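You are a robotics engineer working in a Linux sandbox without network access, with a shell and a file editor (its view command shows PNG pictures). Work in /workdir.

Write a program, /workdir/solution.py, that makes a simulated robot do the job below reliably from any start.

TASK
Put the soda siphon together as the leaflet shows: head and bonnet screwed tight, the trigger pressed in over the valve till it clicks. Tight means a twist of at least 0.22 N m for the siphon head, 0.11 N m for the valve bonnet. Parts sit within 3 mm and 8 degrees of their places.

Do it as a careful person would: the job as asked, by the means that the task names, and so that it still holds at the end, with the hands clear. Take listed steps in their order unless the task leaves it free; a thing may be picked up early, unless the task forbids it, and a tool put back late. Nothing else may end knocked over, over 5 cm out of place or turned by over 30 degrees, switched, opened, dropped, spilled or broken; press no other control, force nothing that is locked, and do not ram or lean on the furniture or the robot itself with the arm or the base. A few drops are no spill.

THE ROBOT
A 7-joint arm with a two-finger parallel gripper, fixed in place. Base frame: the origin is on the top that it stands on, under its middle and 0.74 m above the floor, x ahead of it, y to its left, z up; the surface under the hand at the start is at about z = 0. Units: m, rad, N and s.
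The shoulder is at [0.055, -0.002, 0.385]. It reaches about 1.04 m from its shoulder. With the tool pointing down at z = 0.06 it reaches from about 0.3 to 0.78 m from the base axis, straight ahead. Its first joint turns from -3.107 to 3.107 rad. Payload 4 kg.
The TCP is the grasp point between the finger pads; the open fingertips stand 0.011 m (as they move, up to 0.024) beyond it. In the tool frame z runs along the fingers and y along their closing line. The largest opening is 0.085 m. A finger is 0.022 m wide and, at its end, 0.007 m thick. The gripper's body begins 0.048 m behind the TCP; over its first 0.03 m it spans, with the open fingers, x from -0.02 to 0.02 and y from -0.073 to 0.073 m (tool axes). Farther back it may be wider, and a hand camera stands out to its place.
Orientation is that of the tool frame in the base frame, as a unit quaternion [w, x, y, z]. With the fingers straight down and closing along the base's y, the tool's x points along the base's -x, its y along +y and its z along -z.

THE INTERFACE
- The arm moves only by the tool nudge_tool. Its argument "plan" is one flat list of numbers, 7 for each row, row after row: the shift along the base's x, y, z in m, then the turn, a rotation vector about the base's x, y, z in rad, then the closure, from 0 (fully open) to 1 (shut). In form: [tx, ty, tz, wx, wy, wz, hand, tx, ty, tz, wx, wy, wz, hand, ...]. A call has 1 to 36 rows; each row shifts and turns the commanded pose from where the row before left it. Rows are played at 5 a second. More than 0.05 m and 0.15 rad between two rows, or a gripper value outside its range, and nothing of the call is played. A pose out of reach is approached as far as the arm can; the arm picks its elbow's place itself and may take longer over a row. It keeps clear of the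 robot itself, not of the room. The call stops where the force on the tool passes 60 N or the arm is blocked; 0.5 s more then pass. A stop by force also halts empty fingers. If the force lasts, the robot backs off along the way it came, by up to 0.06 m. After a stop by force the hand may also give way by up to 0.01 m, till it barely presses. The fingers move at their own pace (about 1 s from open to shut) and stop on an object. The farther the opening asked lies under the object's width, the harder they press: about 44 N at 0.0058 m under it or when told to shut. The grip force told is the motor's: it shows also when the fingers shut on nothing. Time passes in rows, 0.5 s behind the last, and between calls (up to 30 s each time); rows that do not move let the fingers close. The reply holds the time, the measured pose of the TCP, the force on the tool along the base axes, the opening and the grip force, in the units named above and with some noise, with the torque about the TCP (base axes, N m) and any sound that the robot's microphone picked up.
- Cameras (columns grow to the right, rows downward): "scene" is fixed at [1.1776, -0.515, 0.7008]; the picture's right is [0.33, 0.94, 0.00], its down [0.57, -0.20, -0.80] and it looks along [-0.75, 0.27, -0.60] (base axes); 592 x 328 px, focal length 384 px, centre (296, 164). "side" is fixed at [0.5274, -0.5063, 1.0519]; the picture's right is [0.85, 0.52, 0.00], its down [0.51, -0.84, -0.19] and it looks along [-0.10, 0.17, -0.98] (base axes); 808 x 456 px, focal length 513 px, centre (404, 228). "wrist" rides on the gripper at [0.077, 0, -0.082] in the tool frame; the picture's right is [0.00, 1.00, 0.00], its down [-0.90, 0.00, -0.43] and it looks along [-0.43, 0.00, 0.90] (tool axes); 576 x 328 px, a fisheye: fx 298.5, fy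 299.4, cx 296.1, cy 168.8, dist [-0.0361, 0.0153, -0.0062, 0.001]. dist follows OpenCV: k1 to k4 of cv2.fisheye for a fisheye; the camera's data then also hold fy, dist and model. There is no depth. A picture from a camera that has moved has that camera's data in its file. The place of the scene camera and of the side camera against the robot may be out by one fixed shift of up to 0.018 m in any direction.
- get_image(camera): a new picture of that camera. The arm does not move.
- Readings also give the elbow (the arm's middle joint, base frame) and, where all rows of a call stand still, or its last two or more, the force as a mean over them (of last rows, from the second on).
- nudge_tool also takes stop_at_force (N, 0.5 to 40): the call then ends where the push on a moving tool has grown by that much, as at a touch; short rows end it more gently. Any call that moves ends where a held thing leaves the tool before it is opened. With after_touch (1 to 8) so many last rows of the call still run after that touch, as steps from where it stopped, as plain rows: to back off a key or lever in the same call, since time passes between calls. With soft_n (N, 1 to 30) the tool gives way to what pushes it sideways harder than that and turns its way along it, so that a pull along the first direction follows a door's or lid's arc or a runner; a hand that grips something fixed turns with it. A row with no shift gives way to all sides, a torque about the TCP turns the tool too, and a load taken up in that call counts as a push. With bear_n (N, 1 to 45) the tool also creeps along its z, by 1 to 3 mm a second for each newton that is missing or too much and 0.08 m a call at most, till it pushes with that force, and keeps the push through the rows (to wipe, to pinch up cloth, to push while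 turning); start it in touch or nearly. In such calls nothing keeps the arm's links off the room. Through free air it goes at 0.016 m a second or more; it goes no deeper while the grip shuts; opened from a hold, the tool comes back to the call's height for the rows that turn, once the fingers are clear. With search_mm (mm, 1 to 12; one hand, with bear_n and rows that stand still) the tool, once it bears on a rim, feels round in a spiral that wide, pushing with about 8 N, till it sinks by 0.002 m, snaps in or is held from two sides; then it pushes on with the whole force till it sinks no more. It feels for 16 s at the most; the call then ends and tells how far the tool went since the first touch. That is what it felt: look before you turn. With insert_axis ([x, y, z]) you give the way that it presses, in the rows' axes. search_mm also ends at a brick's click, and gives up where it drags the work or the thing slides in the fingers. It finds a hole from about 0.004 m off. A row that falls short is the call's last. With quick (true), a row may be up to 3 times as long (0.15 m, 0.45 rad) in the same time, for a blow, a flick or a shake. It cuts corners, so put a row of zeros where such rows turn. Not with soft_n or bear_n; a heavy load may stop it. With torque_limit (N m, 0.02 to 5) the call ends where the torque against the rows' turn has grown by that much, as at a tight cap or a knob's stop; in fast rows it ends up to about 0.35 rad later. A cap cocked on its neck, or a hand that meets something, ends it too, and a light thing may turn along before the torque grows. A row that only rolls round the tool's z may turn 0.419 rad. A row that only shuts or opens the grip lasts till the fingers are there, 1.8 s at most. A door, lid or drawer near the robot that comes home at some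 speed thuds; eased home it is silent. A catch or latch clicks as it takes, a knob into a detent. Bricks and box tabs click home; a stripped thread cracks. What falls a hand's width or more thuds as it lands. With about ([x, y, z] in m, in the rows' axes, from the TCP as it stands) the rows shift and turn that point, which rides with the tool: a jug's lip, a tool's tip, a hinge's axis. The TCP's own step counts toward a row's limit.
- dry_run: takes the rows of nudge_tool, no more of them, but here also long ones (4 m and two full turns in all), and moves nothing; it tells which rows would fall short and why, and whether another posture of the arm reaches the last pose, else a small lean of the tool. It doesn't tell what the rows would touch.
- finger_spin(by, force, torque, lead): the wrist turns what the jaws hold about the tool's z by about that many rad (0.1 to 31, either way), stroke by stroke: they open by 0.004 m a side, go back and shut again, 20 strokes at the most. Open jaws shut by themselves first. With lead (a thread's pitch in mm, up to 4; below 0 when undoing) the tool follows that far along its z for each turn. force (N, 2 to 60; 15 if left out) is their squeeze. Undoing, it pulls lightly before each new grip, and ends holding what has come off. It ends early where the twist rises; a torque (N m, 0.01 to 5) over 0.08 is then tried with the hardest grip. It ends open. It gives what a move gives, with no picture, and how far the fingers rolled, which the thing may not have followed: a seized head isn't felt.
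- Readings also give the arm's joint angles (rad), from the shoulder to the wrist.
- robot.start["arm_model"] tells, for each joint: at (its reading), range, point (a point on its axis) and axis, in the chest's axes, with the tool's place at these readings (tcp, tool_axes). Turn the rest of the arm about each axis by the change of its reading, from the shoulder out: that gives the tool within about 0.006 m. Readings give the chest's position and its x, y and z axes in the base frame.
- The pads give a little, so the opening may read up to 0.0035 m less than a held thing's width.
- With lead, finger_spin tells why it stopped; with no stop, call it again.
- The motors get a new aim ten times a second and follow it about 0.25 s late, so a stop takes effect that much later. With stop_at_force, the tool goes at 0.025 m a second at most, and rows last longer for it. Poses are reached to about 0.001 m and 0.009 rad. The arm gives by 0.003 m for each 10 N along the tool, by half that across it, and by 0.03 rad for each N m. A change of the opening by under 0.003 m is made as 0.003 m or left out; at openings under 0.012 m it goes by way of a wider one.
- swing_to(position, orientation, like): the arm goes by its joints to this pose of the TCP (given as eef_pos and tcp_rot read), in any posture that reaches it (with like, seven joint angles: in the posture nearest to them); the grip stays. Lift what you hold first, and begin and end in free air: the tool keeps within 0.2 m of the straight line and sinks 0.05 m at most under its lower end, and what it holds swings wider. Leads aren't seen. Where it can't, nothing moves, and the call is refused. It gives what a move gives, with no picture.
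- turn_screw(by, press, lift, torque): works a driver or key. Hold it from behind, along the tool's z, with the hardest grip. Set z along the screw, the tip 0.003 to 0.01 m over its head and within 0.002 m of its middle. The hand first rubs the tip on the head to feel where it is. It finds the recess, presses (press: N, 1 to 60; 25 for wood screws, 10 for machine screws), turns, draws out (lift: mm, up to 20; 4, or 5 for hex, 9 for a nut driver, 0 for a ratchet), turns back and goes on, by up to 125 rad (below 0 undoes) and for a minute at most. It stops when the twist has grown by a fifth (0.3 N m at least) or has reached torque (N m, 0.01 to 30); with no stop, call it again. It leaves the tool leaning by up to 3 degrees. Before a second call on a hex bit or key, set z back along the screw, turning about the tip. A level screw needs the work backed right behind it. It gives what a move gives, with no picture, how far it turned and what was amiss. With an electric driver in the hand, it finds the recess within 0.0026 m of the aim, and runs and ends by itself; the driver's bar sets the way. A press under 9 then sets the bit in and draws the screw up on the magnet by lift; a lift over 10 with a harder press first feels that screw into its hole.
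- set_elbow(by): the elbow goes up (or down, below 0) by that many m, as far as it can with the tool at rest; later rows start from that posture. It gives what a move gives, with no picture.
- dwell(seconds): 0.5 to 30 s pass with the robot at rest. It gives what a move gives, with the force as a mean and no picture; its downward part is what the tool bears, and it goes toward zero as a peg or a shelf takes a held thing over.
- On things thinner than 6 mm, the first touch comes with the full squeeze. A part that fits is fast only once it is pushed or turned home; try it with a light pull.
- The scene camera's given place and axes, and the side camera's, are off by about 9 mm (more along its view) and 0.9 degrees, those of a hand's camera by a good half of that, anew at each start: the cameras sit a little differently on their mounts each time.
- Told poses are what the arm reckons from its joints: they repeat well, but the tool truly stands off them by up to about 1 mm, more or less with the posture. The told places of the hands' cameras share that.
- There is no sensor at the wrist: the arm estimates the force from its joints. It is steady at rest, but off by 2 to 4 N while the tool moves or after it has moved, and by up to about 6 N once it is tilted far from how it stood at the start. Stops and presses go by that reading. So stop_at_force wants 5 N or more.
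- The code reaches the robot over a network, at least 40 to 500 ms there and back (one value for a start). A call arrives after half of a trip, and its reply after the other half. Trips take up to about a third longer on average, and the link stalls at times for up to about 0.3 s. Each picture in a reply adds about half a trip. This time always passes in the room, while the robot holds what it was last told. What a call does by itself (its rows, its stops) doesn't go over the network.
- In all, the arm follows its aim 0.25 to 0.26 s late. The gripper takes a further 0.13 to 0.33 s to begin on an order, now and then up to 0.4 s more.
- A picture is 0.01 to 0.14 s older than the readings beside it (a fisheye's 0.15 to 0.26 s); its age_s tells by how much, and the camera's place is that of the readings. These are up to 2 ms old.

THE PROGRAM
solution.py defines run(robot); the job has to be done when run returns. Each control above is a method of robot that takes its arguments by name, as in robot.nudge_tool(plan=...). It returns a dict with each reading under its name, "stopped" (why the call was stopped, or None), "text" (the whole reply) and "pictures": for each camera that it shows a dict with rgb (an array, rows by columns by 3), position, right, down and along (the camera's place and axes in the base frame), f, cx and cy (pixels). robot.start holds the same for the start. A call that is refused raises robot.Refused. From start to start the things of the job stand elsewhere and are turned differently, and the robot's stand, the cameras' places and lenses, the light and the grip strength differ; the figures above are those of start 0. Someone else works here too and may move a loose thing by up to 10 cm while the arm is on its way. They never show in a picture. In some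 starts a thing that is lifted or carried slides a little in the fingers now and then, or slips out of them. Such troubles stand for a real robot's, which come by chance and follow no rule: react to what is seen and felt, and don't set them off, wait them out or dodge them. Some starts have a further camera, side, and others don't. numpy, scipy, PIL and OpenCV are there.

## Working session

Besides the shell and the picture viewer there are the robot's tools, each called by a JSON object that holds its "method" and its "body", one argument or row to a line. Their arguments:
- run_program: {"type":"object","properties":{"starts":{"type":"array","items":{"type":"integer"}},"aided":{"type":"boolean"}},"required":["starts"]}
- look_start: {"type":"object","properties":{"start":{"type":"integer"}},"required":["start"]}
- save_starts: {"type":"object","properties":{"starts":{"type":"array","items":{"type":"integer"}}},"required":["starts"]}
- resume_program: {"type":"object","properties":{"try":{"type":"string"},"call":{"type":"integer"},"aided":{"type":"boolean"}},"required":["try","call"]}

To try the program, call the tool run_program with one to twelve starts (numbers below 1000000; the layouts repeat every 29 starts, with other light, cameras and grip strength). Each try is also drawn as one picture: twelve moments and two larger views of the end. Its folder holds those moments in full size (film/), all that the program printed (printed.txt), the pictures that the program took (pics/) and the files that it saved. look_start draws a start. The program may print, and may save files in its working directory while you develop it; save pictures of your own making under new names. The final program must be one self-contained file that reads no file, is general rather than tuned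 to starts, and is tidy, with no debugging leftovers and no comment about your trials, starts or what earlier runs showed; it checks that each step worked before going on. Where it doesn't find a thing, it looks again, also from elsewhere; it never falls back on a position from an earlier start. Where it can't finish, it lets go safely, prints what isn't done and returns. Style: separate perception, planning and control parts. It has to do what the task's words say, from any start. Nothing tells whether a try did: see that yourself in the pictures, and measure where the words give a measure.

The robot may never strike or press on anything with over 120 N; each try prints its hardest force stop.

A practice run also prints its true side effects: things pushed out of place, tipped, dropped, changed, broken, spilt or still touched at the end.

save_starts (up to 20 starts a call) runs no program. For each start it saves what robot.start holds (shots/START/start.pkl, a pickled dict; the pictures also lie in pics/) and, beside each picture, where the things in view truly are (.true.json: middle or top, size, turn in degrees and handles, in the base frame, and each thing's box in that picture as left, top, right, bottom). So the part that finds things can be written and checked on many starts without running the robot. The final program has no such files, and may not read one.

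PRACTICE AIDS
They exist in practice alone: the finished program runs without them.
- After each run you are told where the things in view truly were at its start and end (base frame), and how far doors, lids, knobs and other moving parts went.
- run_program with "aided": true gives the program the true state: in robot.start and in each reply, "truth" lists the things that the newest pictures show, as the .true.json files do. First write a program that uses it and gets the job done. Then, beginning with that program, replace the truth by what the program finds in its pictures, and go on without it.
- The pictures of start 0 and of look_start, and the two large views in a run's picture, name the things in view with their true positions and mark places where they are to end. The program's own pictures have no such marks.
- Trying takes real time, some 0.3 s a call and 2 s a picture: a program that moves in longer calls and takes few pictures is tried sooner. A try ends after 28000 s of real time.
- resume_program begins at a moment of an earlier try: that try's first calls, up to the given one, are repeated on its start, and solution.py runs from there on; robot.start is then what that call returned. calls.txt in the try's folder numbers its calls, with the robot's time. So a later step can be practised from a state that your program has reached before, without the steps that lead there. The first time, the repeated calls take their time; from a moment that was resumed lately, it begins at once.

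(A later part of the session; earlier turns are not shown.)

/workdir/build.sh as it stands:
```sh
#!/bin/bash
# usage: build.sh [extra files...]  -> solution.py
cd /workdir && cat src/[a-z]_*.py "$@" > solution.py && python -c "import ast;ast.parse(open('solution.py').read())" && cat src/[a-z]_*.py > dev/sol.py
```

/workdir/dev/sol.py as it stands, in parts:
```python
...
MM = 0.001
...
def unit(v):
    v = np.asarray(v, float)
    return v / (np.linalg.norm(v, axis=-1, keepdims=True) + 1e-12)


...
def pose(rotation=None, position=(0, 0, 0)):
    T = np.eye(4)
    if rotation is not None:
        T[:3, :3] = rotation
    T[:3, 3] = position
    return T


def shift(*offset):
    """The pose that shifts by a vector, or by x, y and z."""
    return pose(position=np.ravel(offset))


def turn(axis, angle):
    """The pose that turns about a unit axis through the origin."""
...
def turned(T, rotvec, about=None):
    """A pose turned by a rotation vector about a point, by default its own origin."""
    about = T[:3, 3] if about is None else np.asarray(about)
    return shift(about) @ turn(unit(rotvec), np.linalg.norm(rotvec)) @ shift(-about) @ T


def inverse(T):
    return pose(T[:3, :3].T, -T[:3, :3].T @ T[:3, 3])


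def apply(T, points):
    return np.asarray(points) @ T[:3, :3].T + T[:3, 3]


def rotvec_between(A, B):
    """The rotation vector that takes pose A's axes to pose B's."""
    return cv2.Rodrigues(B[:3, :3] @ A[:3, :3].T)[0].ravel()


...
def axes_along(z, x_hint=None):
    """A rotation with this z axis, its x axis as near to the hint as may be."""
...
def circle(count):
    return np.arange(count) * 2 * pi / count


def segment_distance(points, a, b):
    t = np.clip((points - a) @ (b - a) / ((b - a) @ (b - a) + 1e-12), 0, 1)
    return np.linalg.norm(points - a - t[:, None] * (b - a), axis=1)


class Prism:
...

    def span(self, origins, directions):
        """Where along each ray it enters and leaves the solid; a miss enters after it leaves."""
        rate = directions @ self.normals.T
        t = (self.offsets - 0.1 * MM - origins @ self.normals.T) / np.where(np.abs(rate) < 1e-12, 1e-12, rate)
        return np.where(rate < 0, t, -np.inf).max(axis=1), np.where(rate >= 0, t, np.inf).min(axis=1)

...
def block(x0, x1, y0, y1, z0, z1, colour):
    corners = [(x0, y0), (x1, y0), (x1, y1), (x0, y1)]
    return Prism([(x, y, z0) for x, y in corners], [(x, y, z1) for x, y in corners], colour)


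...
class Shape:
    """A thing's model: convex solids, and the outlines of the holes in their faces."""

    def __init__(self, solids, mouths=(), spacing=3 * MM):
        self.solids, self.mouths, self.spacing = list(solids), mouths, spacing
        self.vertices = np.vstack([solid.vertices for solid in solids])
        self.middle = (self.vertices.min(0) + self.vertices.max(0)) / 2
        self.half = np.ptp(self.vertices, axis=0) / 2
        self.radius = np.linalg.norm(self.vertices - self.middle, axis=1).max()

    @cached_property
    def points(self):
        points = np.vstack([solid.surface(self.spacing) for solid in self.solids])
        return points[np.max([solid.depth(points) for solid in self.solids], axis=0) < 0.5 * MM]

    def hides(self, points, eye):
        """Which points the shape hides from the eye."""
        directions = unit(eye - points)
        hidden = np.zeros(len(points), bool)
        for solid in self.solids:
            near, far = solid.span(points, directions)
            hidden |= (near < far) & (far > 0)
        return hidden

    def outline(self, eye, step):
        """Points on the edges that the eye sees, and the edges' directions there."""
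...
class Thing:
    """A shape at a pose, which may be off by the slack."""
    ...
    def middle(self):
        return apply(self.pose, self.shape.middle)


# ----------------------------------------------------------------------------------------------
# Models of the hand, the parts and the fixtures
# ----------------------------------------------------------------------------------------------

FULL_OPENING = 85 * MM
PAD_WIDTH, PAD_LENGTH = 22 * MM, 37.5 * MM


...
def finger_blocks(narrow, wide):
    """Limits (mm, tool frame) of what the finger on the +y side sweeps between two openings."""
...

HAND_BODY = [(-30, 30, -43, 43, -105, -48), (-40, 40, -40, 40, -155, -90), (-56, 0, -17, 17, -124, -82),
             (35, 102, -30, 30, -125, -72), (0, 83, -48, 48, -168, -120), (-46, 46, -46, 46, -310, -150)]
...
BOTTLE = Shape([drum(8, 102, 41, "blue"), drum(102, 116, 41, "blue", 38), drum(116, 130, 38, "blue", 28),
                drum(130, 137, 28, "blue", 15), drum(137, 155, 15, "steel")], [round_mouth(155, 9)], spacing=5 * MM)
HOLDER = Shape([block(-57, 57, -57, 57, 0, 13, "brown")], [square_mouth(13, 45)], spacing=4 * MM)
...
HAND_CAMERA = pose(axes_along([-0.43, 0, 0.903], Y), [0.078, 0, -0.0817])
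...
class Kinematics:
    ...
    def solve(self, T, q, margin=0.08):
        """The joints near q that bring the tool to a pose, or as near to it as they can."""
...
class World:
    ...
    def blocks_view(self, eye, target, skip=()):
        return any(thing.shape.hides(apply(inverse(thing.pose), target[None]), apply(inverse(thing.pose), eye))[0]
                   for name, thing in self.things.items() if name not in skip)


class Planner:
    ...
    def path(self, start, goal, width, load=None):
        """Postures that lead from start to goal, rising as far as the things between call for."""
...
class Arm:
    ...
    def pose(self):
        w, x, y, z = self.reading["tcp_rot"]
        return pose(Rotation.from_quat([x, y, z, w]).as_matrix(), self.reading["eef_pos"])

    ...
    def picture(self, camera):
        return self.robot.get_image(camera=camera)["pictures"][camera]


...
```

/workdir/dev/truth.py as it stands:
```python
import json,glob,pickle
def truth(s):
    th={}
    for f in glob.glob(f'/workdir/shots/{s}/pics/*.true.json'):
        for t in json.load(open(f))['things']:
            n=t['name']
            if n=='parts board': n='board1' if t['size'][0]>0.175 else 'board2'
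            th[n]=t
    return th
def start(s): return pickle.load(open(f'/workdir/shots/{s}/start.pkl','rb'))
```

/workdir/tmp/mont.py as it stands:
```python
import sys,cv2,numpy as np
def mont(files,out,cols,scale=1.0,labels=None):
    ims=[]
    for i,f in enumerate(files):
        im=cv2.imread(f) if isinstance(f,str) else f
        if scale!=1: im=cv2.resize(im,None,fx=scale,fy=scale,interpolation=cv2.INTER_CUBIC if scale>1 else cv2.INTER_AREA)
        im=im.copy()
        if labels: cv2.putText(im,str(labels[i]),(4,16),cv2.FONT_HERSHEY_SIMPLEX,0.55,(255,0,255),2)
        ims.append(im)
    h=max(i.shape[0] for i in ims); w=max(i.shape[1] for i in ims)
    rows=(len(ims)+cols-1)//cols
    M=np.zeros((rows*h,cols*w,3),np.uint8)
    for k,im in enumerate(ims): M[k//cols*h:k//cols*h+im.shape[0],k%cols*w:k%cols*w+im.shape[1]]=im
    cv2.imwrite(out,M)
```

View /workdir/tmp/m1.png

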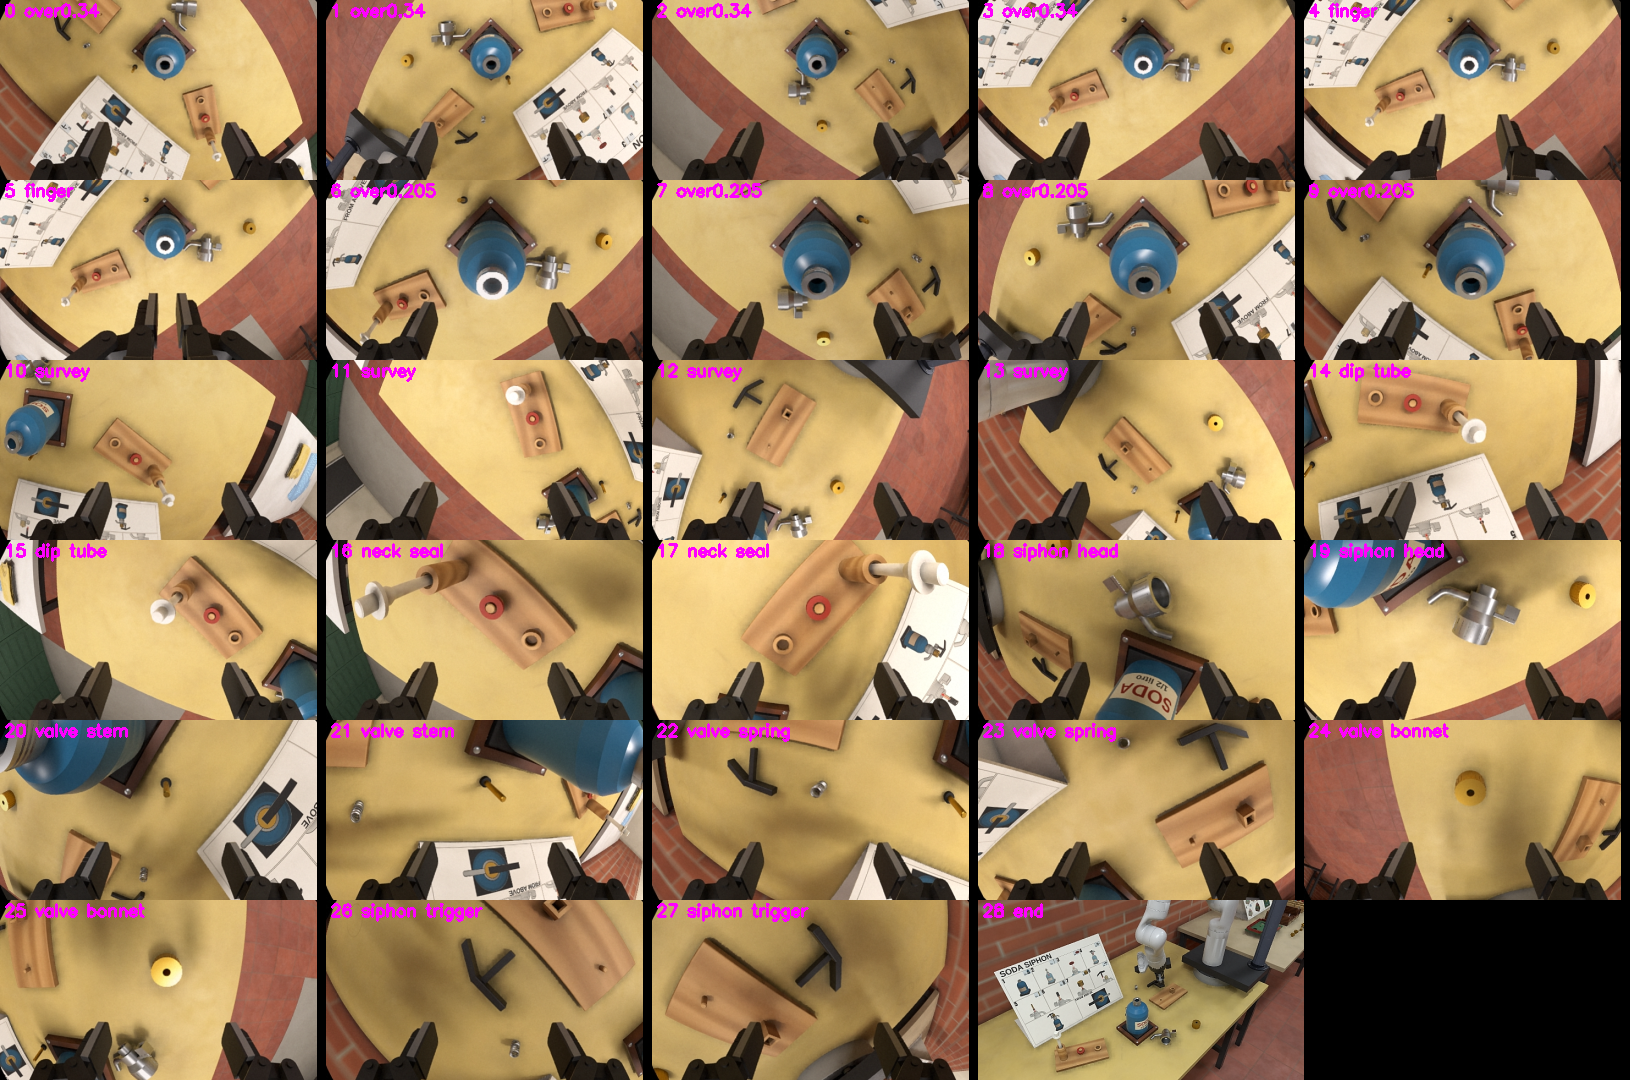

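{"method": "run_program", "body": {
  "starts": [1,2,4,5,6,7,8,9,12,14,16,19],
  "aided": true
}}

```text
start 1: the program ran to its end; ended at 168 s after 71 calls; force stops 0; side effects: none; picture: runs/026_start1/film.png
truly, at the start (base frame, m): dip tube middle [0.258, -0.238, 0.078], turned 16.0 degrees; neck seal middle [0.316, -0.221, 0.027], turned 16.0 degrees; valve stem middle [0.271, -0.153, 0.005], turned -164.0 degrees; valve spring middle [0.375, -0.075, 0.012], turned 98.0 degrees; siphon head middle [0.601, -0.043, 0.016], turned 71.0 degrees; valve bonnet middle [0.738, -0.267, 0.011], turned 24.0 degrees; siphon trigger middle [0.792, -0.132, 0.013], turned 151.0 degrees; leaflet middle [0.602, 0.144, 0.133], turned 3.0 degrees; siphon bottle middle [0.5, -0.14, 0.078], turned 0.0 degrees
truly, at the end (base frame, m): dip tube middle [0.258, -0.238, 0.078], turned 16.0 degrees; neck seal middle [0.316, -0.221, 0.027], turned 16.0 degrees; valve stem middle [0.271, -0.153, 0.005], turned -164.0 degrees; valve spring middle [0.375, -0.075, 0.012], turned 98.0 degrees; siphon head middle [0.601, -0.043, 0.016], turned 71.0 degrees; valve bonnet middle [0.738, -0.267, 0.011], turned 24.0 degrees; siphon trigger middle [0.792, -0.132, 0.013], turned 151.0 degrees; parts board middle [0.777, -0.073, 0.017], turned -10.0 degrees; siphon bottle middle [0.5, -0.14, 0.078], turned 0.0 degrees; leaflet middle [0.602, 0.144, 0.133], turned 3.0 degrees
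err [ 0.07  0.08 -0.08] [0.32 0.26 0.26] cpu 4

start 2: the program ran to its end; ended at 164 s after 67 calls; force stops 0; side effects: none; picture: runs/026_start2/film.png
truly, at the start (base frame, m): dip tube middle [0.151, -0.211, 0.078], turned -68.0 degrees; neck seal middle [0.173, -0.267, 0.027], turned -68.0 degrees; valve stem middle [0.015, -0.388, 0.023], turned 2.0 degrees; valve spring middle [0.196, -0.646, 0.012], turned 109.0 degrees; siphon head middle [0.117, -0.51, 0.016], turned -132.0 degrees; valve bonnet middle [0.417, -0.77, 0.011], turned 99.0 degrees; siphon trigger middle [0.261, -0.611, 0.007], turned 79.0 degrees; leaflet middle [0.527, -0.341, 0.133], turned -45.0 degrees; siphon bottle middle [0.29, -0.488, 0.078], turned -45.0 degrees; parts board middle [0.173, -0.267, 0.036], turned -68.0 degrees
truly, at the end (base frame, m): dip tube middle [0.151, -0.211, 0.078], turned -68.0 degrees; neck seal middle [0.173, -0.267, 0.027], turned -68.0 degrees; valve stem middle [0.015, -0.388, 0.023], turned 2.0 degrees; valve spring middle [0.196, -0.646, 0.012], turned 109.0 degrees; siphon head middle [0.117, -0.51, 0.016], turned -132.0 degrees; valve bonnet middle [0.417, -0.77, 0.011], turned 99.0 degrees; siphon trigger middle [0.261, -0.611, 0.007], turned 79.0 degrees; siphon bottle middle [0.29, -0.488, 0.078], turned -45.0 degrees; parts board middle [0.488, -0.629, 0.017], turned -45.0 degrees; leaflet middle [0.527, -0.341, 0.133], turned -45.0 degrees; parts board middle [0.173, -0.267, 0.036], turned -68.0 degrees
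err [ 0.06 -0.04 -0.06] [0.35 0.29 0.32] cpu 3

start 4: the program ran to its end; ended at 177 s after 72 calls; force stops 0; side effects: none; picture: runs/026_start4/film.png
truly, at the start (base frame, m): dip tube middle [0.174, -0.206, 0.078], turned 1.0 degrees; neck seal middle [0.234, -0.205, 0.027], turned 1.0 degrees; valve stem middle [0.543, -0.422, 0.023], turned 0.0 degrees; valve spring middle [0.463, -0.319, 0.012], turned -139.0 degrees; siphon head middle [0.626, -0.348, 0.016], turned 65.0 degrees; valve bonnet middle [0.379, -0.308, 0.011], turned -153.0 degrees; siphon trigger middle [0.769, -0.432, 0.007], turned 140.0 degrees; siphon bottle middle [0.5, -0.24, 0.078], turned 0.0 degrees; parts board middle [0.234, -0.205, 0.036], turned 1.0 degrees
truly, at the end (base frame, m): dip tube middle [0.174, -0.206, 0.078], turned 1.0 degrees; neck seal middle [0.234, -0.205, 0.027], turned 1.0 degrees; valve stem middle [0.543, -0.422, 0.023], turned 0.0 degrees; valve spring middle [0.463, -0.319, 0.012], turned -139.0 degrees; siphon head middle [0.626, -0.348, 0.016], turned 65.0 degrees; valve bonnet middle [0.379, -0.308, 0.011], turned -153.0 degrees; siphon trigger middle [0.769, -0.432, 0.007], turned 140.0 degrees; parts board middle [0.74, -0.2, 0.017], turned 0.0 degrees; siphon bottle middle [0.5, -0.24, 0.078], turned 0.0 degrees
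err [-0.06  0.07 -0.11] [0.28 0.22 0.25] cpu 4

start 5: the program ran to its end; ended at 169 s after 68 calls; force stops 0; side effects: none; picture: runs/026_start5/film.png
truly, at the start (base frame, m): dip tube middle [0.209, -0.197, 0.078], turned 31.0 degrees; neck seal middle [0.261, -0.166, 0.027], turned 31.0 degrees; valve stem middle [0.517, -0.026, 0.023], turned 111.0 degrees; valve spring middle [0.751, -0.194, 0.012], turned 136.0 degrees; siphon head middle [0.845, -0.174, 0.016], turned -84.0 degrees; valve bonnet middle [0.44, -0.346, 0.011], turned -55.0 degrees; siphon trigger middle [0.682, -0.278, 0.019], turned -140.0 degrees; siphon bottle middle [0.45, -0.14, 0.078], turned 0.0 degrees; leaflet middle [0.389, 0.131, 0.133], turned 1.0 degrees; parts board middle [0.626, -0.229, 0.017], turned -19.0 degrees; parts board middle [0.261, -0.166, 0.036], turned 31.0 degrees
truly, at the end (base frame, m): dip tube middle [0.209, -0.197, 0.078], turned 31.0 degrees; neck seal middle [0.261, -0.166, 0.027], turned 31.0 degrees; valve stem middle [0.517, -0.026, 0.023], turned 111.0 degrees; valve spring middle [0.751, -0.194, 0.012], turned 136.0 degrees; siphon head middle [0.845, -0.174, 0.016], turned -84.0 degrees; valve bonnet middle [0.44, -0.346, 0.011], turned -55.0 degrees; siphon trigger middle [0.682, -0.278, 0.019], turned -140.0 degrees; parts board middle [0.626, -0.229, 0.017], turned -19.0 degrees; siphon bottle middle [0.45, -0.14, 0.078], turned 0.0 degrees; parts board middle [0.261, -0.166, 0.036], turned 31.0 degrees
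err [-0.07 -0.17 -0.12] [0.27 0.4  0.24] cpu 3

start 6: the program ran to its end; ended at 185 s after 73 calls; force stops 0; side effects: none; picture: runs/026_start6/film.png
truly, at the start (base frame, m): dip tube middle [0.831, 0.051, 0.078], turned -179.0 degrees; neck seal middle [0.771, 0.05, 0.027], turned -179.0 degrees; valve stem middle [0.732, -0.039, 0.023], turned 76.0 degrees; valve spring middle [0.609, 0.021, 0.012], turned 81.0 degrees; siphon head middle [0.319, 0.188, 0.016], turned 157.0 degrees; valve bonnet middle [0.444, -0.094, 0.011], turned -138.0 degrees; siphon trigger middle [0.46, 0.131, 0.007], turned -165.0 degrees
truly, at the end (base frame, m): dip tube middle [0.831, 0.051, 0.078], turned -179.0 degrees; neck seal middle [0.771, 0.05, 0.027], turned -179.0 degrees; valve stem middle [0.732, -0.039, 0.023], turned 76.0 degrees; valve spring middle [0.609, 0.021, 0.012], turned 81.0 degrees; siphon head middle [0.319, 0.188, 0.016], turned 157.0 degrees; valve bonnet middle [0.444, -0.094, 0.011], turned -138.0 degrees; siphon trigger middle [0.46, 0.131, 0.007], turned -165.0 degrees; siphon bottle middle [0.5, 0.04, 0.078], turned 180.0 degrees; parts board middle [0.26, 0.0, 0.017], turned 180.0 degrees; parts board middle [0.771, 0.05, 0.036], turned -179.0 degrees; leaflet middle [0.55, -0.251, 0.133], turned -176.0 degrees
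err [-0.07 -0.05 -0.13] [0.25 0.28 0.29] cpu 5

start 7: the program ran to its end; ended at 183 s after 76 calls; force stops 0; side effects: none; picture: runs/026_start7/film.png
truly, at the start (base frame, m): dip tube middle [0.021, -0.238, 0.078], turned -32.0 degrees; neck seal middle [0.072, -0.27, 0.027], turned -32.0 degrees; valve stem middle [0.133, -0.262, 0.035], turned -113.0 degrees; valve spring middle [0.264, -0.597, 0.012], turned -109.0 degrees; siphon head middle [0.431, -0.73, 0.016], turned 114.0 degrees; valve bonnet middle [0.155, -0.555, 0.011], turned -83.0 degrees; siphon trigger middle [0.376, -0.47, 0.007], turned 26.0 degrees; siphon bottle middle [0.255, -0.453, 0.078], turned -45.0 degrees; parts board middle [0.072, -0.27, 0.036], turned -32.0 degrees; parts board middle [0.453, -0.594, 0.017], turned -45.0 degrees; leaflet middle [0.436, -0.214, 0.133], turned -53.0 degrees
truly, at the end (base frame, m): dip tube middle [0.021, -0.238, 0.078], turned -32.0 degrees; neck seal middle [0.072, -0.27, 0.027], turned -32.0 degrees; valve stem middle [0.133, -0.262, 0.035], turned -113.0 degrees; valve spring middle [0.264, -0.597, 0.012], turned -109.0 degrees; siphon head middle [0.431, -0.73, 0.016], turned 114.0 degrees; valve bonnet middle [0.155, -0.555, 0.011], turned -83.0 degrees; siphon trigger middle [0.376, -0.47, 0.007], turned 26.0 degrees; siphon bottle middle [0.255, -0.453, 0.078], turned -45.0 degrees; parts board middle [0.453, -0.594, 0.017], turned -45.0 degrees; leaflet middle [0.436, -0.214, 0.133], turned -53.0 degrees; parts board middle [0.072, -0.27, 0.036], turned -32.0 degrees
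err [-0.07  0.07 -0.09] [0.25 0.29 0.24] cpu 4

start 8: the program ran to its end; ended at 166 s after 65 calls; force stops 0; side effects: none; picture: runs/026_start8/film.png
truly, at the start (base frame, m): dip tube middle [0.208, -0.304, 0.078], turned -18.0 degrees; neck seal middle [0.265, -0.323, 0.027], turned -18.0 degrees; valve stem middle [0.351, -0.321, 0.035], turned 16.0 degrees; valve spring middle [0.676, -0.377, 0.012], turned 101.0 degrees; siphon head middle [0.453, -0.408, 0.016], turned -25.0 degrees; valve bonnet middle [0.608, -0.193, 0.011], turned -32.0 degrees; siphon trigger middle [0.607, -0.341, 0.007], turned 50.0 degrees; siphon bottle middle [0.5, -0.24, 0.078], turned 0.0 degrees; parts board middle [0.265, -0.323, 0.036], turned -18.0 degrees
truly, at the end (base frame, m): dip tube middle [0.208, -0.304, 0.078], turned -18.0 degrees; neck seal middle [0.265, -0.323, 0.027], turned -18.0 degrees; valve stem middle [0.351, -0.321, 0.035], turned 16.0 degrees; valve spring middle [0.676, -0.377, 0.012], turned 101.0 degrees; siphon head middle [0.453, -0.408, 0.016], turned -25.0 degrees; valve bonnet middle [0.608, -0.193, 0.011], turned -32.0 degrees; siphon trigger middle [0.607, -0.341, 0.007], turned 50.0 degrees; siphon bottle middle [0.5, -0.24, 0.078], turned 0.0 degrees; parts board middle [0.74, -0.2, 0.017], turned 0.0 degrees; parts board middle [0.265, -0.323, 0.036], turned -18.0 degrees; leaflet middle [0.4, 0.05, 0.133], turned -1.0 degrees
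err [ 0.02  0.03 -0.09] [0.27 0.31 0.32] cpu 3

start 9: the program ran to its end; ended at 174 s after 75 calls; force stops 0; side effects: none; picture: runs/026_start9/film.png
truly, at the start (base frame, m): dip tube middle [0.163, -0.252, 0.078], turned -21.0 degrees; neck seal middle [0.219, -0.273, 0.027], turned -21.0 degrees; valve stem middle [0.069, -0.338, 0.023], turned 88.0 degrees; valve spring middle [0.27, -0.142, 0.012], turned -106.0 degrees; siphon head middle [0.485, -0.392, 0.016], turned -66.0 degrees; valve bonnet middle [0.499, -0.283, 0.011], turned -14.0 degrees; siphon trigger middle [0.694, -0.31, 0.007], turned 123.0 degrees; siphon bottle middle [0.4, -0.24, 0.078], turned 0.0 degrees; parts board middle [0.219, -0.273, 0.036], turned -21.0 degrees; leaflet middle [0.487, 0.037, 0.133], turned 3.0 degrees; parts board middle [0.64, -0.2, 0.017], turned 0.0 degrees
truly, at the end (base frame, m): dip tube middle [0.163, -0.252, 0.078], turned -21.0 degrees; neck seal middle [0.219, -0.273, 0.027], turned -21.0 degrees; valve stem middle [0.069, -0.338, 0.023], turned 88.0 degrees; valve spring middle [0.27, -0.142, 0.012], turned -106.0 degrees; siphon head middle [0.485, -0.392, 0.016], turned -66.0 degrees; valve bonnet middle [0.499, -0.283, 0.011], turned -14.0 degrees; siphon trigger middle [0.694, -0.31, 0.007], turned 123.0 degrees; parts board middle [0.64, -0.2, 0.017], turned 0.0 degrees; siphon bottle middle [0.4, -0.24, 0.078], turned 0.0 degrees; leaflet middle [0.487, 0.037, 0.133], turned 3.0 degrees
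err [-0.03  0.03 -0.18] [0.3  0.23 0.23] cpu 4

start 12: the program ran to its end; ended at 185 s after 74 calls; force stops 0; side effects: none; picture: runs/026_start12/film.png
truly, at the start (base frame, m): dip tube middle [0.822, 0.181, 0.078], turned -168.0 degrees; neck seal middle [0.763, 0.169, 0.027], turned -168.0 degrees; valve stem middle [0.563, 0.097, 0.023], turned -30.0 degrees; valve spring middle [0.3, 0.276, 0.012], turned 145.0 degrees; siphon head middle [0.443, 0.33, 0.016], turned 45.0 degrees; valve bonnet middle [0.246, 0.375, 0.011], turned 28.0 degrees; siphon trigger middle [0.168, 0.345, 0.007], turned -13.0 degrees; parts board middle [0.31, 0.15, 0.017], turned 180.0 degrees; siphon bottle middle [0.55, 0.19, 0.078], turned 180.0 degrees
truly, at the end (base frame, m): dip tube middle [0.822, 0.181, 0.078], turned -168.0 degrees; neck seal middle [0.763, 0.169, 0.027], turned -168.0 degrees; valve stem middle [0.563, 0.097, 0.023], turned -30.0 degrees; valve spring middle [0.3, 0.276, 0.012], turned 145.0 degrees; siphon head middle [0.443, 0.33, 0.016], turned 45.0 degrees; valve bonnet middle [0.246, 0.375, 0.011], turned 28.0 degrees; siphon trigger middle [0.168, 0.345, 0.007], turned -13.0 degrees; parts board middle [0.31, 0.15, 0.017], turned 180.0 degrees; siphon bottle middle [0.55, 0.19, 0.078], turned 180.0 degrees
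err [-0.03  0.08  0.05] [0.36 0.32 0.41] cpu 4

start 14: the program ran to its end; ended at 176 s after 66 calls; force stops 0; side effects: none; picture: runs/026_start14/film.png
truly, at the start (base frame, m): dip tube middle [0.278, -0.252, 0.078], turned -12.0 degrees; neck seal middle [0.336, -0.265, 0.027], turned -12.0 degrees; valve stem middle [0.485, -0.272, 0.023], turned -114.0 degrees; valve spring middle [0.551, -0.316, 0.012], turned -150.0 degrees; siphon head middle [0.62, -0.298, 0.016], turned 84.0 degrees; valve bonnet middle [0.619, -0.168, 0.011], turned -14.0 degrees; siphon trigger middle [0.786, -0.106, 0.018], turned -173.0 degrees; siphon bottle middle [0.5, -0.14, 0.078], turned 0.0 degrees; parts board middle [0.336, -0.265, 0.036], turned -12.0 degrees; parts board middle [0.786, -0.137, 0.017], turned -25.0 degrees; leaflet middle [0.549, 0.172, 0.133], turned 12.0 degrees
truly, at the end (base frame, m): dip tube middle [0.278, -0.252, 0.078], turned -12.0 degrees; neck seal middle [0.336, -0.265, 0.027], turned -12.0 degrees; valve stem middle [0.485, -0.272, 0.023], turned -114.0 degrees; valve spring middle [0.551, -0.316, 0.012], turned -150.0 degrees; siphon head middle [0.62, -0.298, 0.016], turned 84.0 degrees; valve bonnet middle [0.619, -0.168, 0.011], turned -14.0 degrees; siphon trigger middle [0.786, -0.106, 0.018], turned -173.0 degrees; parts board middle [0.786, -0.137, 0.017], turned -25.0 degrees; siphon bottle middle [0.5, -0.14, 0.078], turned 0.0 degrees; leaflet middle [0.549, 0.172, 0.133], turned 12.0 degrees
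err [-0.03 -0.   -0.14] [0.29 0.3  0.27] cpu 3

start 16: the program ran to its end; ended at 165 s after 67 calls; force stops 0; side effects: none; picture: runs/026_start16/film.png
truly, at the start (base frame, m): dip tube middle [0.158, -0.219, 0.078], turned -38.0 degrees; neck seal middle [0.205, -0.256, 0.027], turned -38.0 degrees; valve stem middle [0.191, -0.593, 0.023], turned -63.0 degrees; valve spring middle [0.382, -0.605, 0.012], turned -162.0 degrees; siphon head middle [0.318, -0.653, 0.016], turned -67.0 degrees; valve bonnet middle [0.377, -0.546, 0.011], turned 152.0 degrees; siphon trigger middle [0.599, -0.546, 0.012], turned 2.0 degrees
truly, at the end (base frame, m): dip tube middle [0.158, -0.219, 0.078], turned -38.0 degrees; neck seal middle [0.205, -0.256, 0.027], turned -38.0 degrees; valve stem middle [0.191, -0.593, 0.023], turned -63.0 degrees; valve spring middle [0.382, -0.605, 0.012], turned -162.0 degrees; siphon head middle [0.318, -0.653, 0.016], turned -67.0 degrees; valve bonnet middle [0.377, -0.546, 0.011], turned 152.0 degrees; siphon trigger middle [0.599, -0.546, 0.012], turned 2.0 degrees; parts board middle [0.521, -0.535, 0.017], turned -66.0 degrees; siphon bottle middle [0.29, -0.417, 0.078], turned -45.0 degrees; leaflet middle [0.404, -0.189, 0.133], turned -49.0 degrees
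err [ 0.13  0.03 -0.2 ] [0.33 0.29 0.33] cpu 3

start 19: the program ran to its end; ended at 176 s after 71 calls; force stops 0; side effects: none; picture: runs/026_start19/film.png
truly, at the start (base frame, m): dip tube middle [0.306, -0.019, 0.078], turned 31.0 degrees; neck seal middle [0.357, 0.012, 0.027], turned 31.0 degrees; valve stem middle [0.371, 0.177, 0.023], turned -100.0 degrees; valve spring middle [0.448, 0.116, 0.012], turned 140.0 degrees; siphon head middle [0.609, 0.193, 0.016], turned -165.0 degrees; valve bonnet middle [0.642, 0.303, 0.011], turned -164.0 degrees; siphon trigger middle [0.742, 0.435, 0.007], turned 143.0 degrees; siphon bottle middle [0.452, 0.255, 0.078], turned 45.0 degrees; leaflet middle [0.235, 0.321, 0.133], turned 58.0 degrees; parts board middle [0.357, 0.012, 0.036], turned 31.0 degrees
truly, at the end (base frame, m): dip tube middle [0.306, -0.019, 0.078], turned 31.0 degrees; neck seal middle [0.357, 0.012, 0.027], turned 31.0 degrees; valve stem middle [0.371, 0.177, 0.023], turned -100.0 degrees; valve spring middle [0.448, 0.116, 0.012], turned 140.0 degrees; siphon head middle [0.609, 0.193, 0.016], turned -165.0 degrees; valve bonnet middle [0.642, 0.303, 0.011], turned -164.0 degrees; siphon trigger middle [0.742, 0.435, 0.007], turned 143.0 degrees; parts board middle [0.594, 0.453, 0.017], turned 45.0 degrees; siphon bottle middle [0.452, 0.255, 0.078], turned 45.0 degrees
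err [ 0.02  0.16 -0.1 ] [0.31 0.28 0.31] cpu 4
```

```bash
cd /workdir && python - <<'EOF'
import sys,pickle; sys.path[:0]=['tmp','dev']
from mont import *
L=pickle.load(open('runs/025_start3/log.pkl','rb')); M=pickle.load(open('runs/026_start8/log.pkl','rb'))
g=lambda L,i,x,y,w=280,h=220:L[i]['pic']['rgb'][y:y+h,x:x+w,::-1]
mont([g(L,8,160,20),g(L,18,150,30),g(L,16,170,10,300),g(L,23,290,60),g(M,7,160,20),g(M,8,160,20)],'tmp/m1.png',3,scale=2)
EOF
```

```text
(no output)
```

View /workdir/tmp/m1.png

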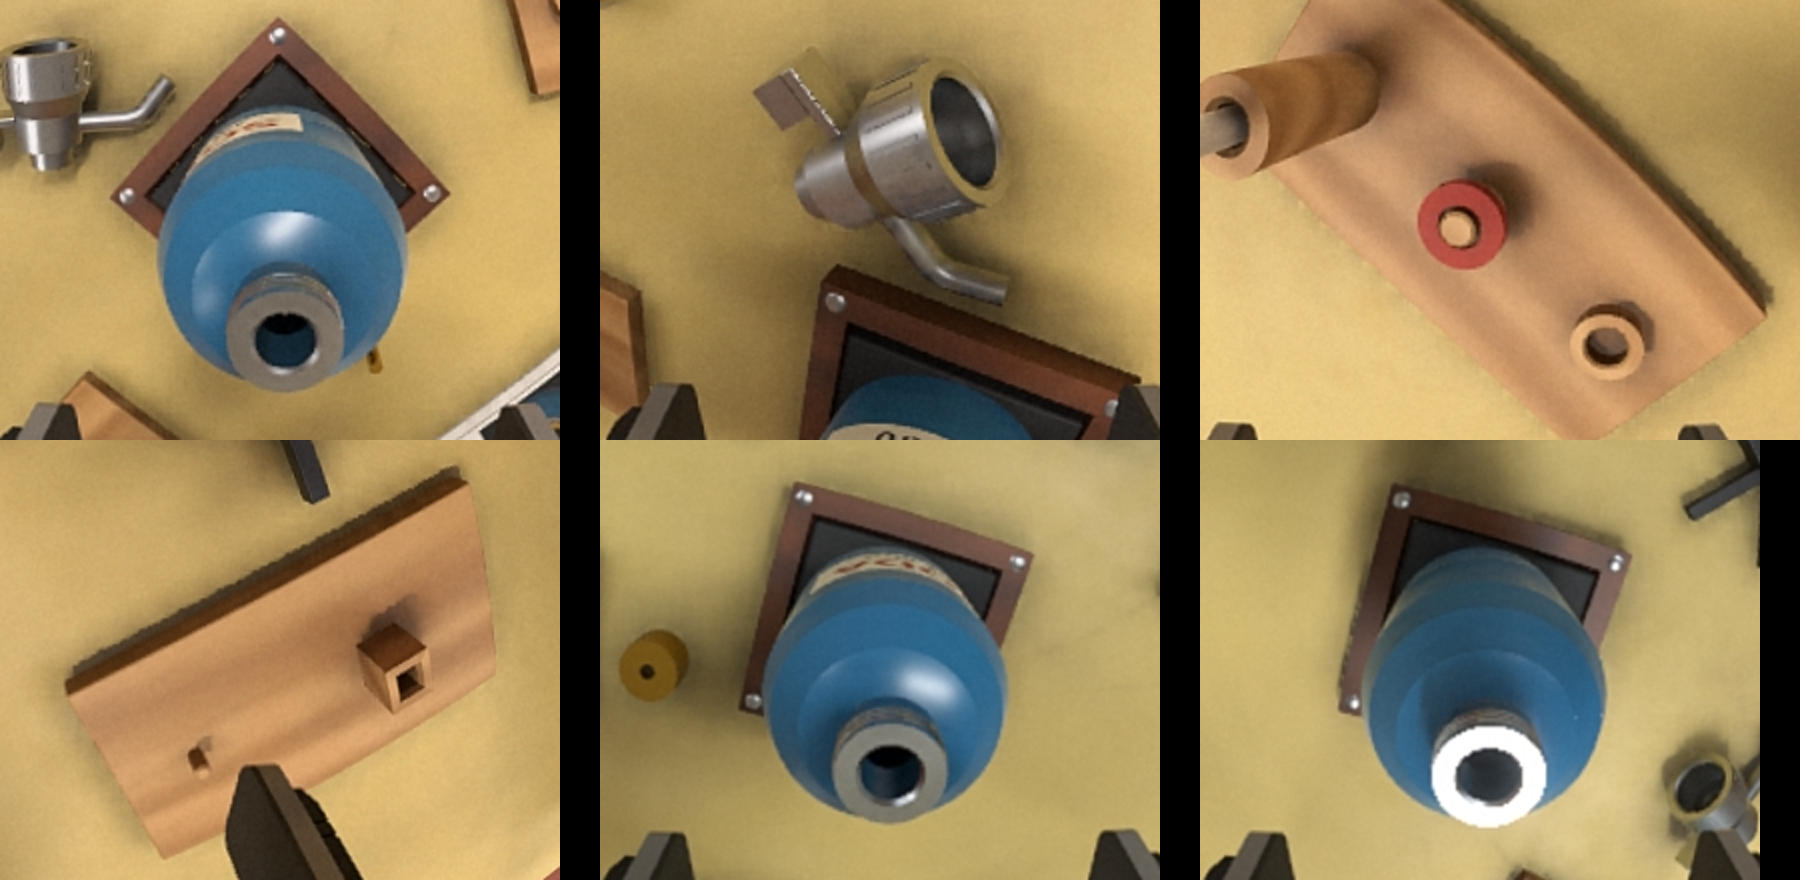

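```bash
cd /workdir && cat > src/c1_perception.py <<'EOF'


# ----------------------------------------------------------------------------------------------
# Perception
# ----------------------------------------------------------------------------------------------

class View:
    """A picture and its camera. A hand camera's view also knows where the fingers were."""

    def __init__(self, picture, mount=None, width=None):
        self.rgb = picture["rgb"]
        self.focal = np.array([picture["f"], picture.get("fy", picture["f"])])
        self.centre = np.array([picture["cx"], picture["cy"]])
        self.bend = picture.get("dist")
        u, _, vt = np.linalg.svd(np.column_stack([picture["right"], picture["down"], picture["along"]]))
        self.told = pose(u @ vt, picture["position"])
        self.width = width
        self.tool = self.told @ inverse(HAND_CAMERA)
        self.set_mount(np.eye(4) if mount is None else mount)

    def set_mount(self, mount):
        """The mount is how the camera truly sits, seen from where it is told to be."""
        self.pose = self.told @ mount
        self.eye = self.pose[:3, 3]

    def _stretch(self, angle):
        return np.polyval([*self.bend[::-1], 1], angle ** 2)

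    def project(self, points):
        local = (np.asarray(points) - self.eye) @ self.pose[:3, :3]
        if self.bend is None:
            return local[..., :2] / np.maximum(local[..., 2:], 1e-6) * self.focal + self.centre
        off_axis = np.hypot(local[..., 0], local[..., 1]) + 1e-12
        angle = np.minimum(np.arctan2(off_axis, local[..., 2]), 1.5)
        return local[..., :2] * (angle * self._stretch(angle) / off_axis)[..., None] * self.focal + self.centre

    def rays(self, pixels):
        flat = (np.asarray(pixels, float) - self.centre) / self.focal
        radius = np.linalg.norm(flat, axis=-1, keepdims=True) + 1e-12
        angle = np.arctan(radius) if self.bend is None else radius
        for _ in range(0 if self.bend is None else 5):
            angle = radius / self._stretch(angle)
        return np.concatenate([flat * np.sin(angle) / radius, np.cos(angle)], axis=-1) @ self.pose[:3, :3].T

    def on_plane(self, pixels, height):
        rays = self.rays(pixels)
        return self.eye + rays * (height - self.eye[2]) / np.minimum(rays[..., 2:], -1e-3)

    def pixel_size(self, point):
        return np.linalg.norm(point - self.eye) / self.focal[0]

    def sample(self, image, pixels, interpolation=cv2.INTER_LINEAR):
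        """An image's values at a 2-D array of pixel places; zero outside."""
        places = np.clip(pixels, -50, 2000).astype(np.float32)
        return cv2.remap(image, places[..., 0], places[..., 1], interpolation)

    def silhouette(self, solids, T, mask=None):
        mask = np.zeros(self.rgb.shape[:2], np.uint8) if mask is None else mask
        for solid in solids:
            corners = np.round(8 * np.clip(self.project(apply(T, solid.corners)), -2000, 2000)).astype(np.int32)
            cv2.fillConvexPoly(mask, cv2.convexHull(corners), 1, shift=3)
        return mask

    @cached_property
    def in_frame(self):
        """Where the picture shows anything: off its border and inside a fisheye's circle."""
        rows, columns = np.indices(self.rgb.shape[:2])
        inside = np.zeros(rows.shape, bool)
        inside[4:-4, 4:-4] = True
        return inside & ((self.bend is None) | (np.hypot(columns - self.centre[0], rows - self.centre[1]) < 300))

    @cached_property
    def unblocked(self):
        """Where the picture shows the room and not the fingers."""
        if self.width is None:
            return self.in_frame.astype(np.uint8)
        fingers = cv2.dilate(self.silhouette(finger_shape(self.width).solids, self.tool), np.ones((5, 5), np.uint8))
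        return (self.in_frame & (fingers == 0)).astype(np.uint8)

    @cached_property
    def smooth(self):
        return cv2.GaussianBlur(np.sqrt(self.rgb.astype(np.float32) / 255), (0, 0), 0.6)

    def shows(self, points):
        return self.sample(self.unblocked, self.project(points)[None], cv2.INTER_NEAREST)[0] > 0


class Edges:
    """A model's edges in a view, matched to the nearest edges of the picture."""

    def __init__(self, view, thing, reach, screens=(), in_hand=False):
        """The reach is in pixels. Screens are other things that may stand in front."""
        T = thing.pose
        step = max(1 * MM, 2.5 * view.pixel_size(thing.middle))
        points, along = thing.shape.outline(apply(inverse(T), view.eye), step)
        points, along = apply(T, points), along @ T[:3, :3].T
        self.drawn = len(points)
        if self.drawn:
            seen = view.sample((view.in_frame if in_hand else view.unblocked).astype(np.uint8),
                               view.project(points)[None], cv2.INTER_NEAREST)[0] > 0
            for screen in screens:
                seen &= ~screen.hides(points, view.eye)
            points, along = points[seen], along[seen]
        self.points = points
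        self.offsets, self.weights, self.gradients = np.zeros(0), np.zeros(0), np.zeros((0, 3))
        if len(points):
            self._match(view, along, reach)

    def _match(self, view, along, reach):
        pixels = view.project(self.points)
        across = unit(view.project(self.points + 0.1 * MM * along) - pixels)[:, ::-1] * [1, -1]
        tries = np.arange(-3 * reach - 1, 3 * reach + 1.01, 0.5)
        one, other = (view.sample(view.smooth, pixels[:, None] + (tries[:, None] + side) * across[:, None],
                                  cv2.INTER_CUBIC) for side in (0.7, -0.7))
        contrast = np.linalg.norm(one - other, axis=2)
        peak = np.zeros(contrast.shape, bool)
        peak[:, 1:-1] = (contrast[:, 1:-1] >= contrast[:, :-2]) & (contrast[:, 1:-1] > contrast[:, 2:])
        merit = peak * contrast ** 2 / (contrast ** 2 + 0.05 ** 2) * np.exp(-0.5 * (tries / reach) ** 2)
        row, best = np.arange(len(pixels)), merit.argmax(axis=1).clip(1, len(tries) - 2)
        before, at, after = (contrast[row, best + k] for k in (-1, 0, 1))
        between = np.clip((before - after) / np.minimum(before - 2 * at + after, -1e-6), -1, 1)
        self.offsets, self.weights = tries[best] + 0.25 * between, merit[row, best]
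        # How far, in pixels, an edge moves across itself for each metre that its point moves.
        self.gradients = np.stack([np.sum((view.project(self.points + 1e-5 * axis) - pixels) * across, axis=1)
                                   for axis in (X, Y, Z)], axis=1) / 1e-5

    def jacobian(self, about):
        """How the edges move with a shift of the model and a turn about a point."""
        return np.hstack([self.gradients, np.cross(self.points - about, self.gradients)])


def nudged(T, step, about):
    return shift(step[:3]) @ turned(T, step[3:], about)


def calibrate(sightings, mount, reaches=(8, 6, 4, 3, 2, 1.5, 1, 1, 1)):
    """Finds how the hand camera sits, and refines some things' poses along with it.

    Each sighting is a thing, the spread of its pose (three shifts, three turns) and its views.
    """
    size = 6 * (1 + len(sightings))
    for reach in reaches:
        normal, pull = np.zeros((size, size)), np.zeros(size)
        for k, (thing, _, views) in enumerate(sightings, 1):
            screens = [other for other, _, _ in sightings if other is not thing]
            for view in views:
                view.set_mount(mount)
                edges = Edges(view, thing, reach, screens)
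                J = np.zeros((len(edges.points), size))
                J[:, :6] = -edges.jacobian(view.eye) @ np.kron(np.eye(2), view.pose[:3, :3])
                J[:, 6 * k:6 * k + 6] = edges.jacobian(thing.middle)
                normal += J.T @ (J * edges.weights[:, None])
                pull += J.T @ (edges.weights * edges.offsets)
        spread = np.concatenate([[0.01] * 3 + [0.02] * 3] + [spread for _, spread, _ in sightings])
        step = spread * np.linalg.solve(normal * np.outer(spread, spread) + np.eye(size), spread * pull)
        mount = mount @ nudged(np.eye(4), step[:6], np.zeros(3))
        for k, (thing, _, _) in enumerate(sightings, 1):
            thing.pose = nudged(thing.pose, step[6 * k:6 * k + 6], thing.middle)
    return mount
EOF
python - <<'EOF'
s=open('/workdir/src/a_geometry.py').read()
s=s.replace('''        return apply(self.pose, self.shape.middle)
''','''        return apply(self.pose, self.shape.middle)

    def hides(self, points, eye):
        """Which points the thing hides from the eye."""
        near = segment_distance(self.middle[None], eye, points.mean(0))[0] if len(points) else np.inf
        if near > self.shape.radius + np.ptp(points, axis=0).sum() if len(points) else True:
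            return np.zeros(len(points), bool)
        back = inverse(self.pose)
        return self.shape.hides(apply(back, points), apply(back, eye))
''')
s=s.replace('''        near = segment_distance(self.middle[None], eye, points.mean(0))[0] if len(points) else np.inf
        if near > self.shape.radius + np.ptp(points, axis=0).sum() if len(points) else True:
            return np.zeros(len(points), bool)
''','''        sights = unit(points - eye)
        if not np.any(np.linalg.norm(np.cross(sights, self.middle - eye), axis=1) < self.shape.radius):
            return np.zeros(len(points), bool)
''')
s=s.replace('''    def span(self, origins''','''    @cached_property
    def corners(self):
        """The vertices and the middles of the edges, which a fisheye draws bent."""
        return np.vstack([self.vertices, self.vertices[self.edges[:, :2]].mean(axis=1)])

    def span(self, origins''')
open('/workdir/src/a_geometry.py','w').write(s)
s=open('/workdir/src/d_planning.py').read()
s=s.replace('''        return any(thing.shape.hides(apply(inverse(thing.pose), target[None]), apply(inverse(thing.pose), eye))[0]
                   for name, thing in self.things.items() if name not in skip)''','''        return any(thing.hides(target[None], eye)[0] for name, thing in self.things.items() if name not in skip)''')
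open('/workdir/src/d_planning.py','w').write(s)
s=open('/workdir/src/b_models.py').read()
s=s.replace('''HAND_BODY =''','''def finger_shape(width):
    """The two fingers as the hand camera sees them."""
    limits = finger_blocks(width, width)
    return Shape([block(x0, x1, side * y0, side * y1, z0, z1, "black")
                  for x0, x1, y0, y1, z0, z1 in limits for side in (1, -1)])


HAND_BODY =''')
open('/workdir/src/b_models.py','w').write(s)
EOF
sed -i 's#src/\[a-z\]_\*.py#src/[a-z]*_*.py#g' build.sh && mv src/c1_perception.py src/c1_vision.py && ./build.sh && cat > dev/data.py <<'EOF'
import sys,glob,pickle,json,time,os,copy; sys.path[:0]=['/workdir/tmp','/workdir/dev']
from sol import *; import sol
from mont import mont
import truth as TR
np.set_printoptions(precision=2,suppress=True,linewidth=200)
STARTS=[0,1,2,3,4,5,6,7,8,9,12,14,16,19]
NAMES={'dip tube':'tube','neck seal':'seal','siphon head':'head','valve stem':'stem','valve spring':'spring','valve bonnet':'bonnet','siphon trigger':'trigger','siphon bottle':'bottle','leaflet':'leaflet'}
def load(s,cal=True):
    L=pickle.load(open(glob.glob(f'/workdir/runs/02[56]_start{s}/log.pkl')[0],'rb'))
    M=pickle.load(open('/workdir/dev/mounts.pkl','rb')).get(s) if cal else None
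    for e in L:
        e['view']=View(e['pic'],M['mount'] if M and e['cam']=='wrist' else None,e['width'] if e['cam']=='wrist' else None)
        e['T']={('board1' if t['size'][0]>0.175 else 'board2') if t['name']=='parts board' else NAMES[t['name']]:t for t in e['truth'] or []}
    return L,M
def alltruth(L):
    T={}
    for e in L[::-1]: T.update(e['T'])
    return T
def tpose(n,t,sh):
    d=radians; Rm=turn(Z,d(t['yaw']))
    if n=='head' and t['tilt']>45: Rm=Rm@turn(Y,d(11))@turn(X,d(99.5))
    elif t['tilt']>45: Rm=Rm@turn(X,d(t['tilt']))
    return shift(t['centre'])@Rm@shift(-sh.middle)
def overlay(view,things,mid=None,half=None,size=400,screens=(),draw=True):
    if mid is None: mid=things[0].middle
    if half is None: half=1.15*things[0].shape.radius
    z=mid-view.eye; d=np.linalg.norm(z); A=axes_along(z,view.pose[:3,0]); g=(np.arange(size)+.5)/size*2*half-half
    P=mid+g[None,:,None]*A[:,0]+g[:,None,None]*A[:,1]; im=view.sample(view.rgb,view.project(P),cv2.INTER_CUBIC)[...,::-1].copy()
    for t in things if draw else ():
        p,_=t.shape.outline(apply(inverse(t.pose),view.eye),half/40); p=apply(t.pose,p)
        for o in list(things)+list(screens):
            if o is not t and len(p): p=p[~o.hides(p,view.eye)]
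        Q=(p-view.eye)@A; Q=Q[:,:2]/Q[:,2:]*d
        for x,y in (Q+half)/(2*half)*size-.5:
            if abs(x)<5000 and abs(y)<5000: cv2.circle(im,(int(x*8),int(y*8)),6,(255,0,255),-1,cv2.LINE_AA,3)
    return im
def mx(M): return np.r_[M[:3,3]*1000,rotvec_between(np.eye(4),M)*1000]
EOF
cat > tmp/cal.py <<'EOF'
import sys; sys.path.insert(0,'dev')
from data import *
out={}
for s in STARTS:
    L,_=load(s,False); T=alltruth(L); b=T['bottle']; B=shift(*b['centre'][:2],0)@turn(Z,radians(b['yaw']))
    V=[e['view'] for e in L if e['tag'].startswith('over') or e['tag']=='survey']
    bot,hol=Thing(BOTTLE,B),Thing(HOLDER,B); t0=time.time()
    M=calibrate([(bot,[.01,.01,0,0,0,0],V),(hol,[.01,.01,0,0,0,.1],V)],np.eye(4))
    sc=[np.concatenate([Edges(v,t,1,[o]).weights for v in V]).mean() for t,o in((bot,hol),(hol,bot))]
    print(s,mx(M),(bot.pose-B)[:2,3]*1000,(hol.pose-B)[:2,3]*1000,np.array(sc),round(time.time()-t0,1)); out[s]=dict(mount=M,bottle=bot.pose,holder=hol.pose)
pickle.dump(out,open('dev/mounts.pkl','wb'))
EOF
python tmp/cal.py
```

```text
0 [  0.02  -0.45   6.8    2.29 -15.98  -1.89] [-0.6 -0.6] [-0.47 -0.32] [0.3 0.6] 0.7
1 [ 3.    0.83 -3.52  0.    5.03  5.17] [-0.78 -0.79] [-1.13 -1.04] [0.47 0.72] 0.7
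2 [-2.78 -1.1   9.31 -1.83 -7.15  8.53] [-0.61  0.43] [-0.81  0.39] [0.45 0.69] 0.7
3 [-2.7   0.24  3.67 -8.28  0.14 -5.59] [0.71 0.08] [0.8 0.2] [0.47 0.71] 0.6
4 [ 1.1  -0.81  5.48 -5.97  3.55  9.37] [ 0.07 -0.05] [-0.05 -0.11] [0.42 0.66] 0.6
5 [-1.15  0.48  2.05 -3.17 10.06 -9.49] [-0.45  0.06] [-0.43  0.01] [0.45 0.71] 0.7
6 [ -1.77   4.41  -7.17 -12.46   8.13   1.53] [-0.48 -0.04] [-0.58 -0.08] [0.45 0.67] 0.6
7 [  4.82   1.4   -5.18 -17.74   5.85   3.18] [0.16 0.22] [0.32 0.2 ] [0.38 0.65] 0.6
8 [-4.33  3.24  0.06 -0.92  2.97  3.68] [ 0.06 -0.46] [ 0.   -0.47] [0.46 0.7 ] 0.6
9 [ -4.08   2.45   4.75 -12.92  10.69   1.83] [ 0.42 -0.42] [-0.05  0.49] [0.37 0.44] 0.6
12 [ 1.12  0.41  5.57 -8.86  7.58 -1.63] [ 0.36 -0.16] [ 0.44 -0.22] [0.46 0.71] 0.6
14 [ 3.8  -0.73 -5.51 -8.69 16.4  -3.38] [-0.43 -0.12] [-0.83 -0.15] [0.41 0.67] 0.7
16 [ 0.68  6.93  0.44  1.74  1.25 -4.39] [-0.48 -0.31] [-0.73 -0.3 ] [0.46 0.7 ] 0.6
19 [-3.78  0.35 -3.18 -4.27  2.28 -5.77] [-0.44 -0.14] [-0.65 -0.04] [0.44 0.71] 0.6
```

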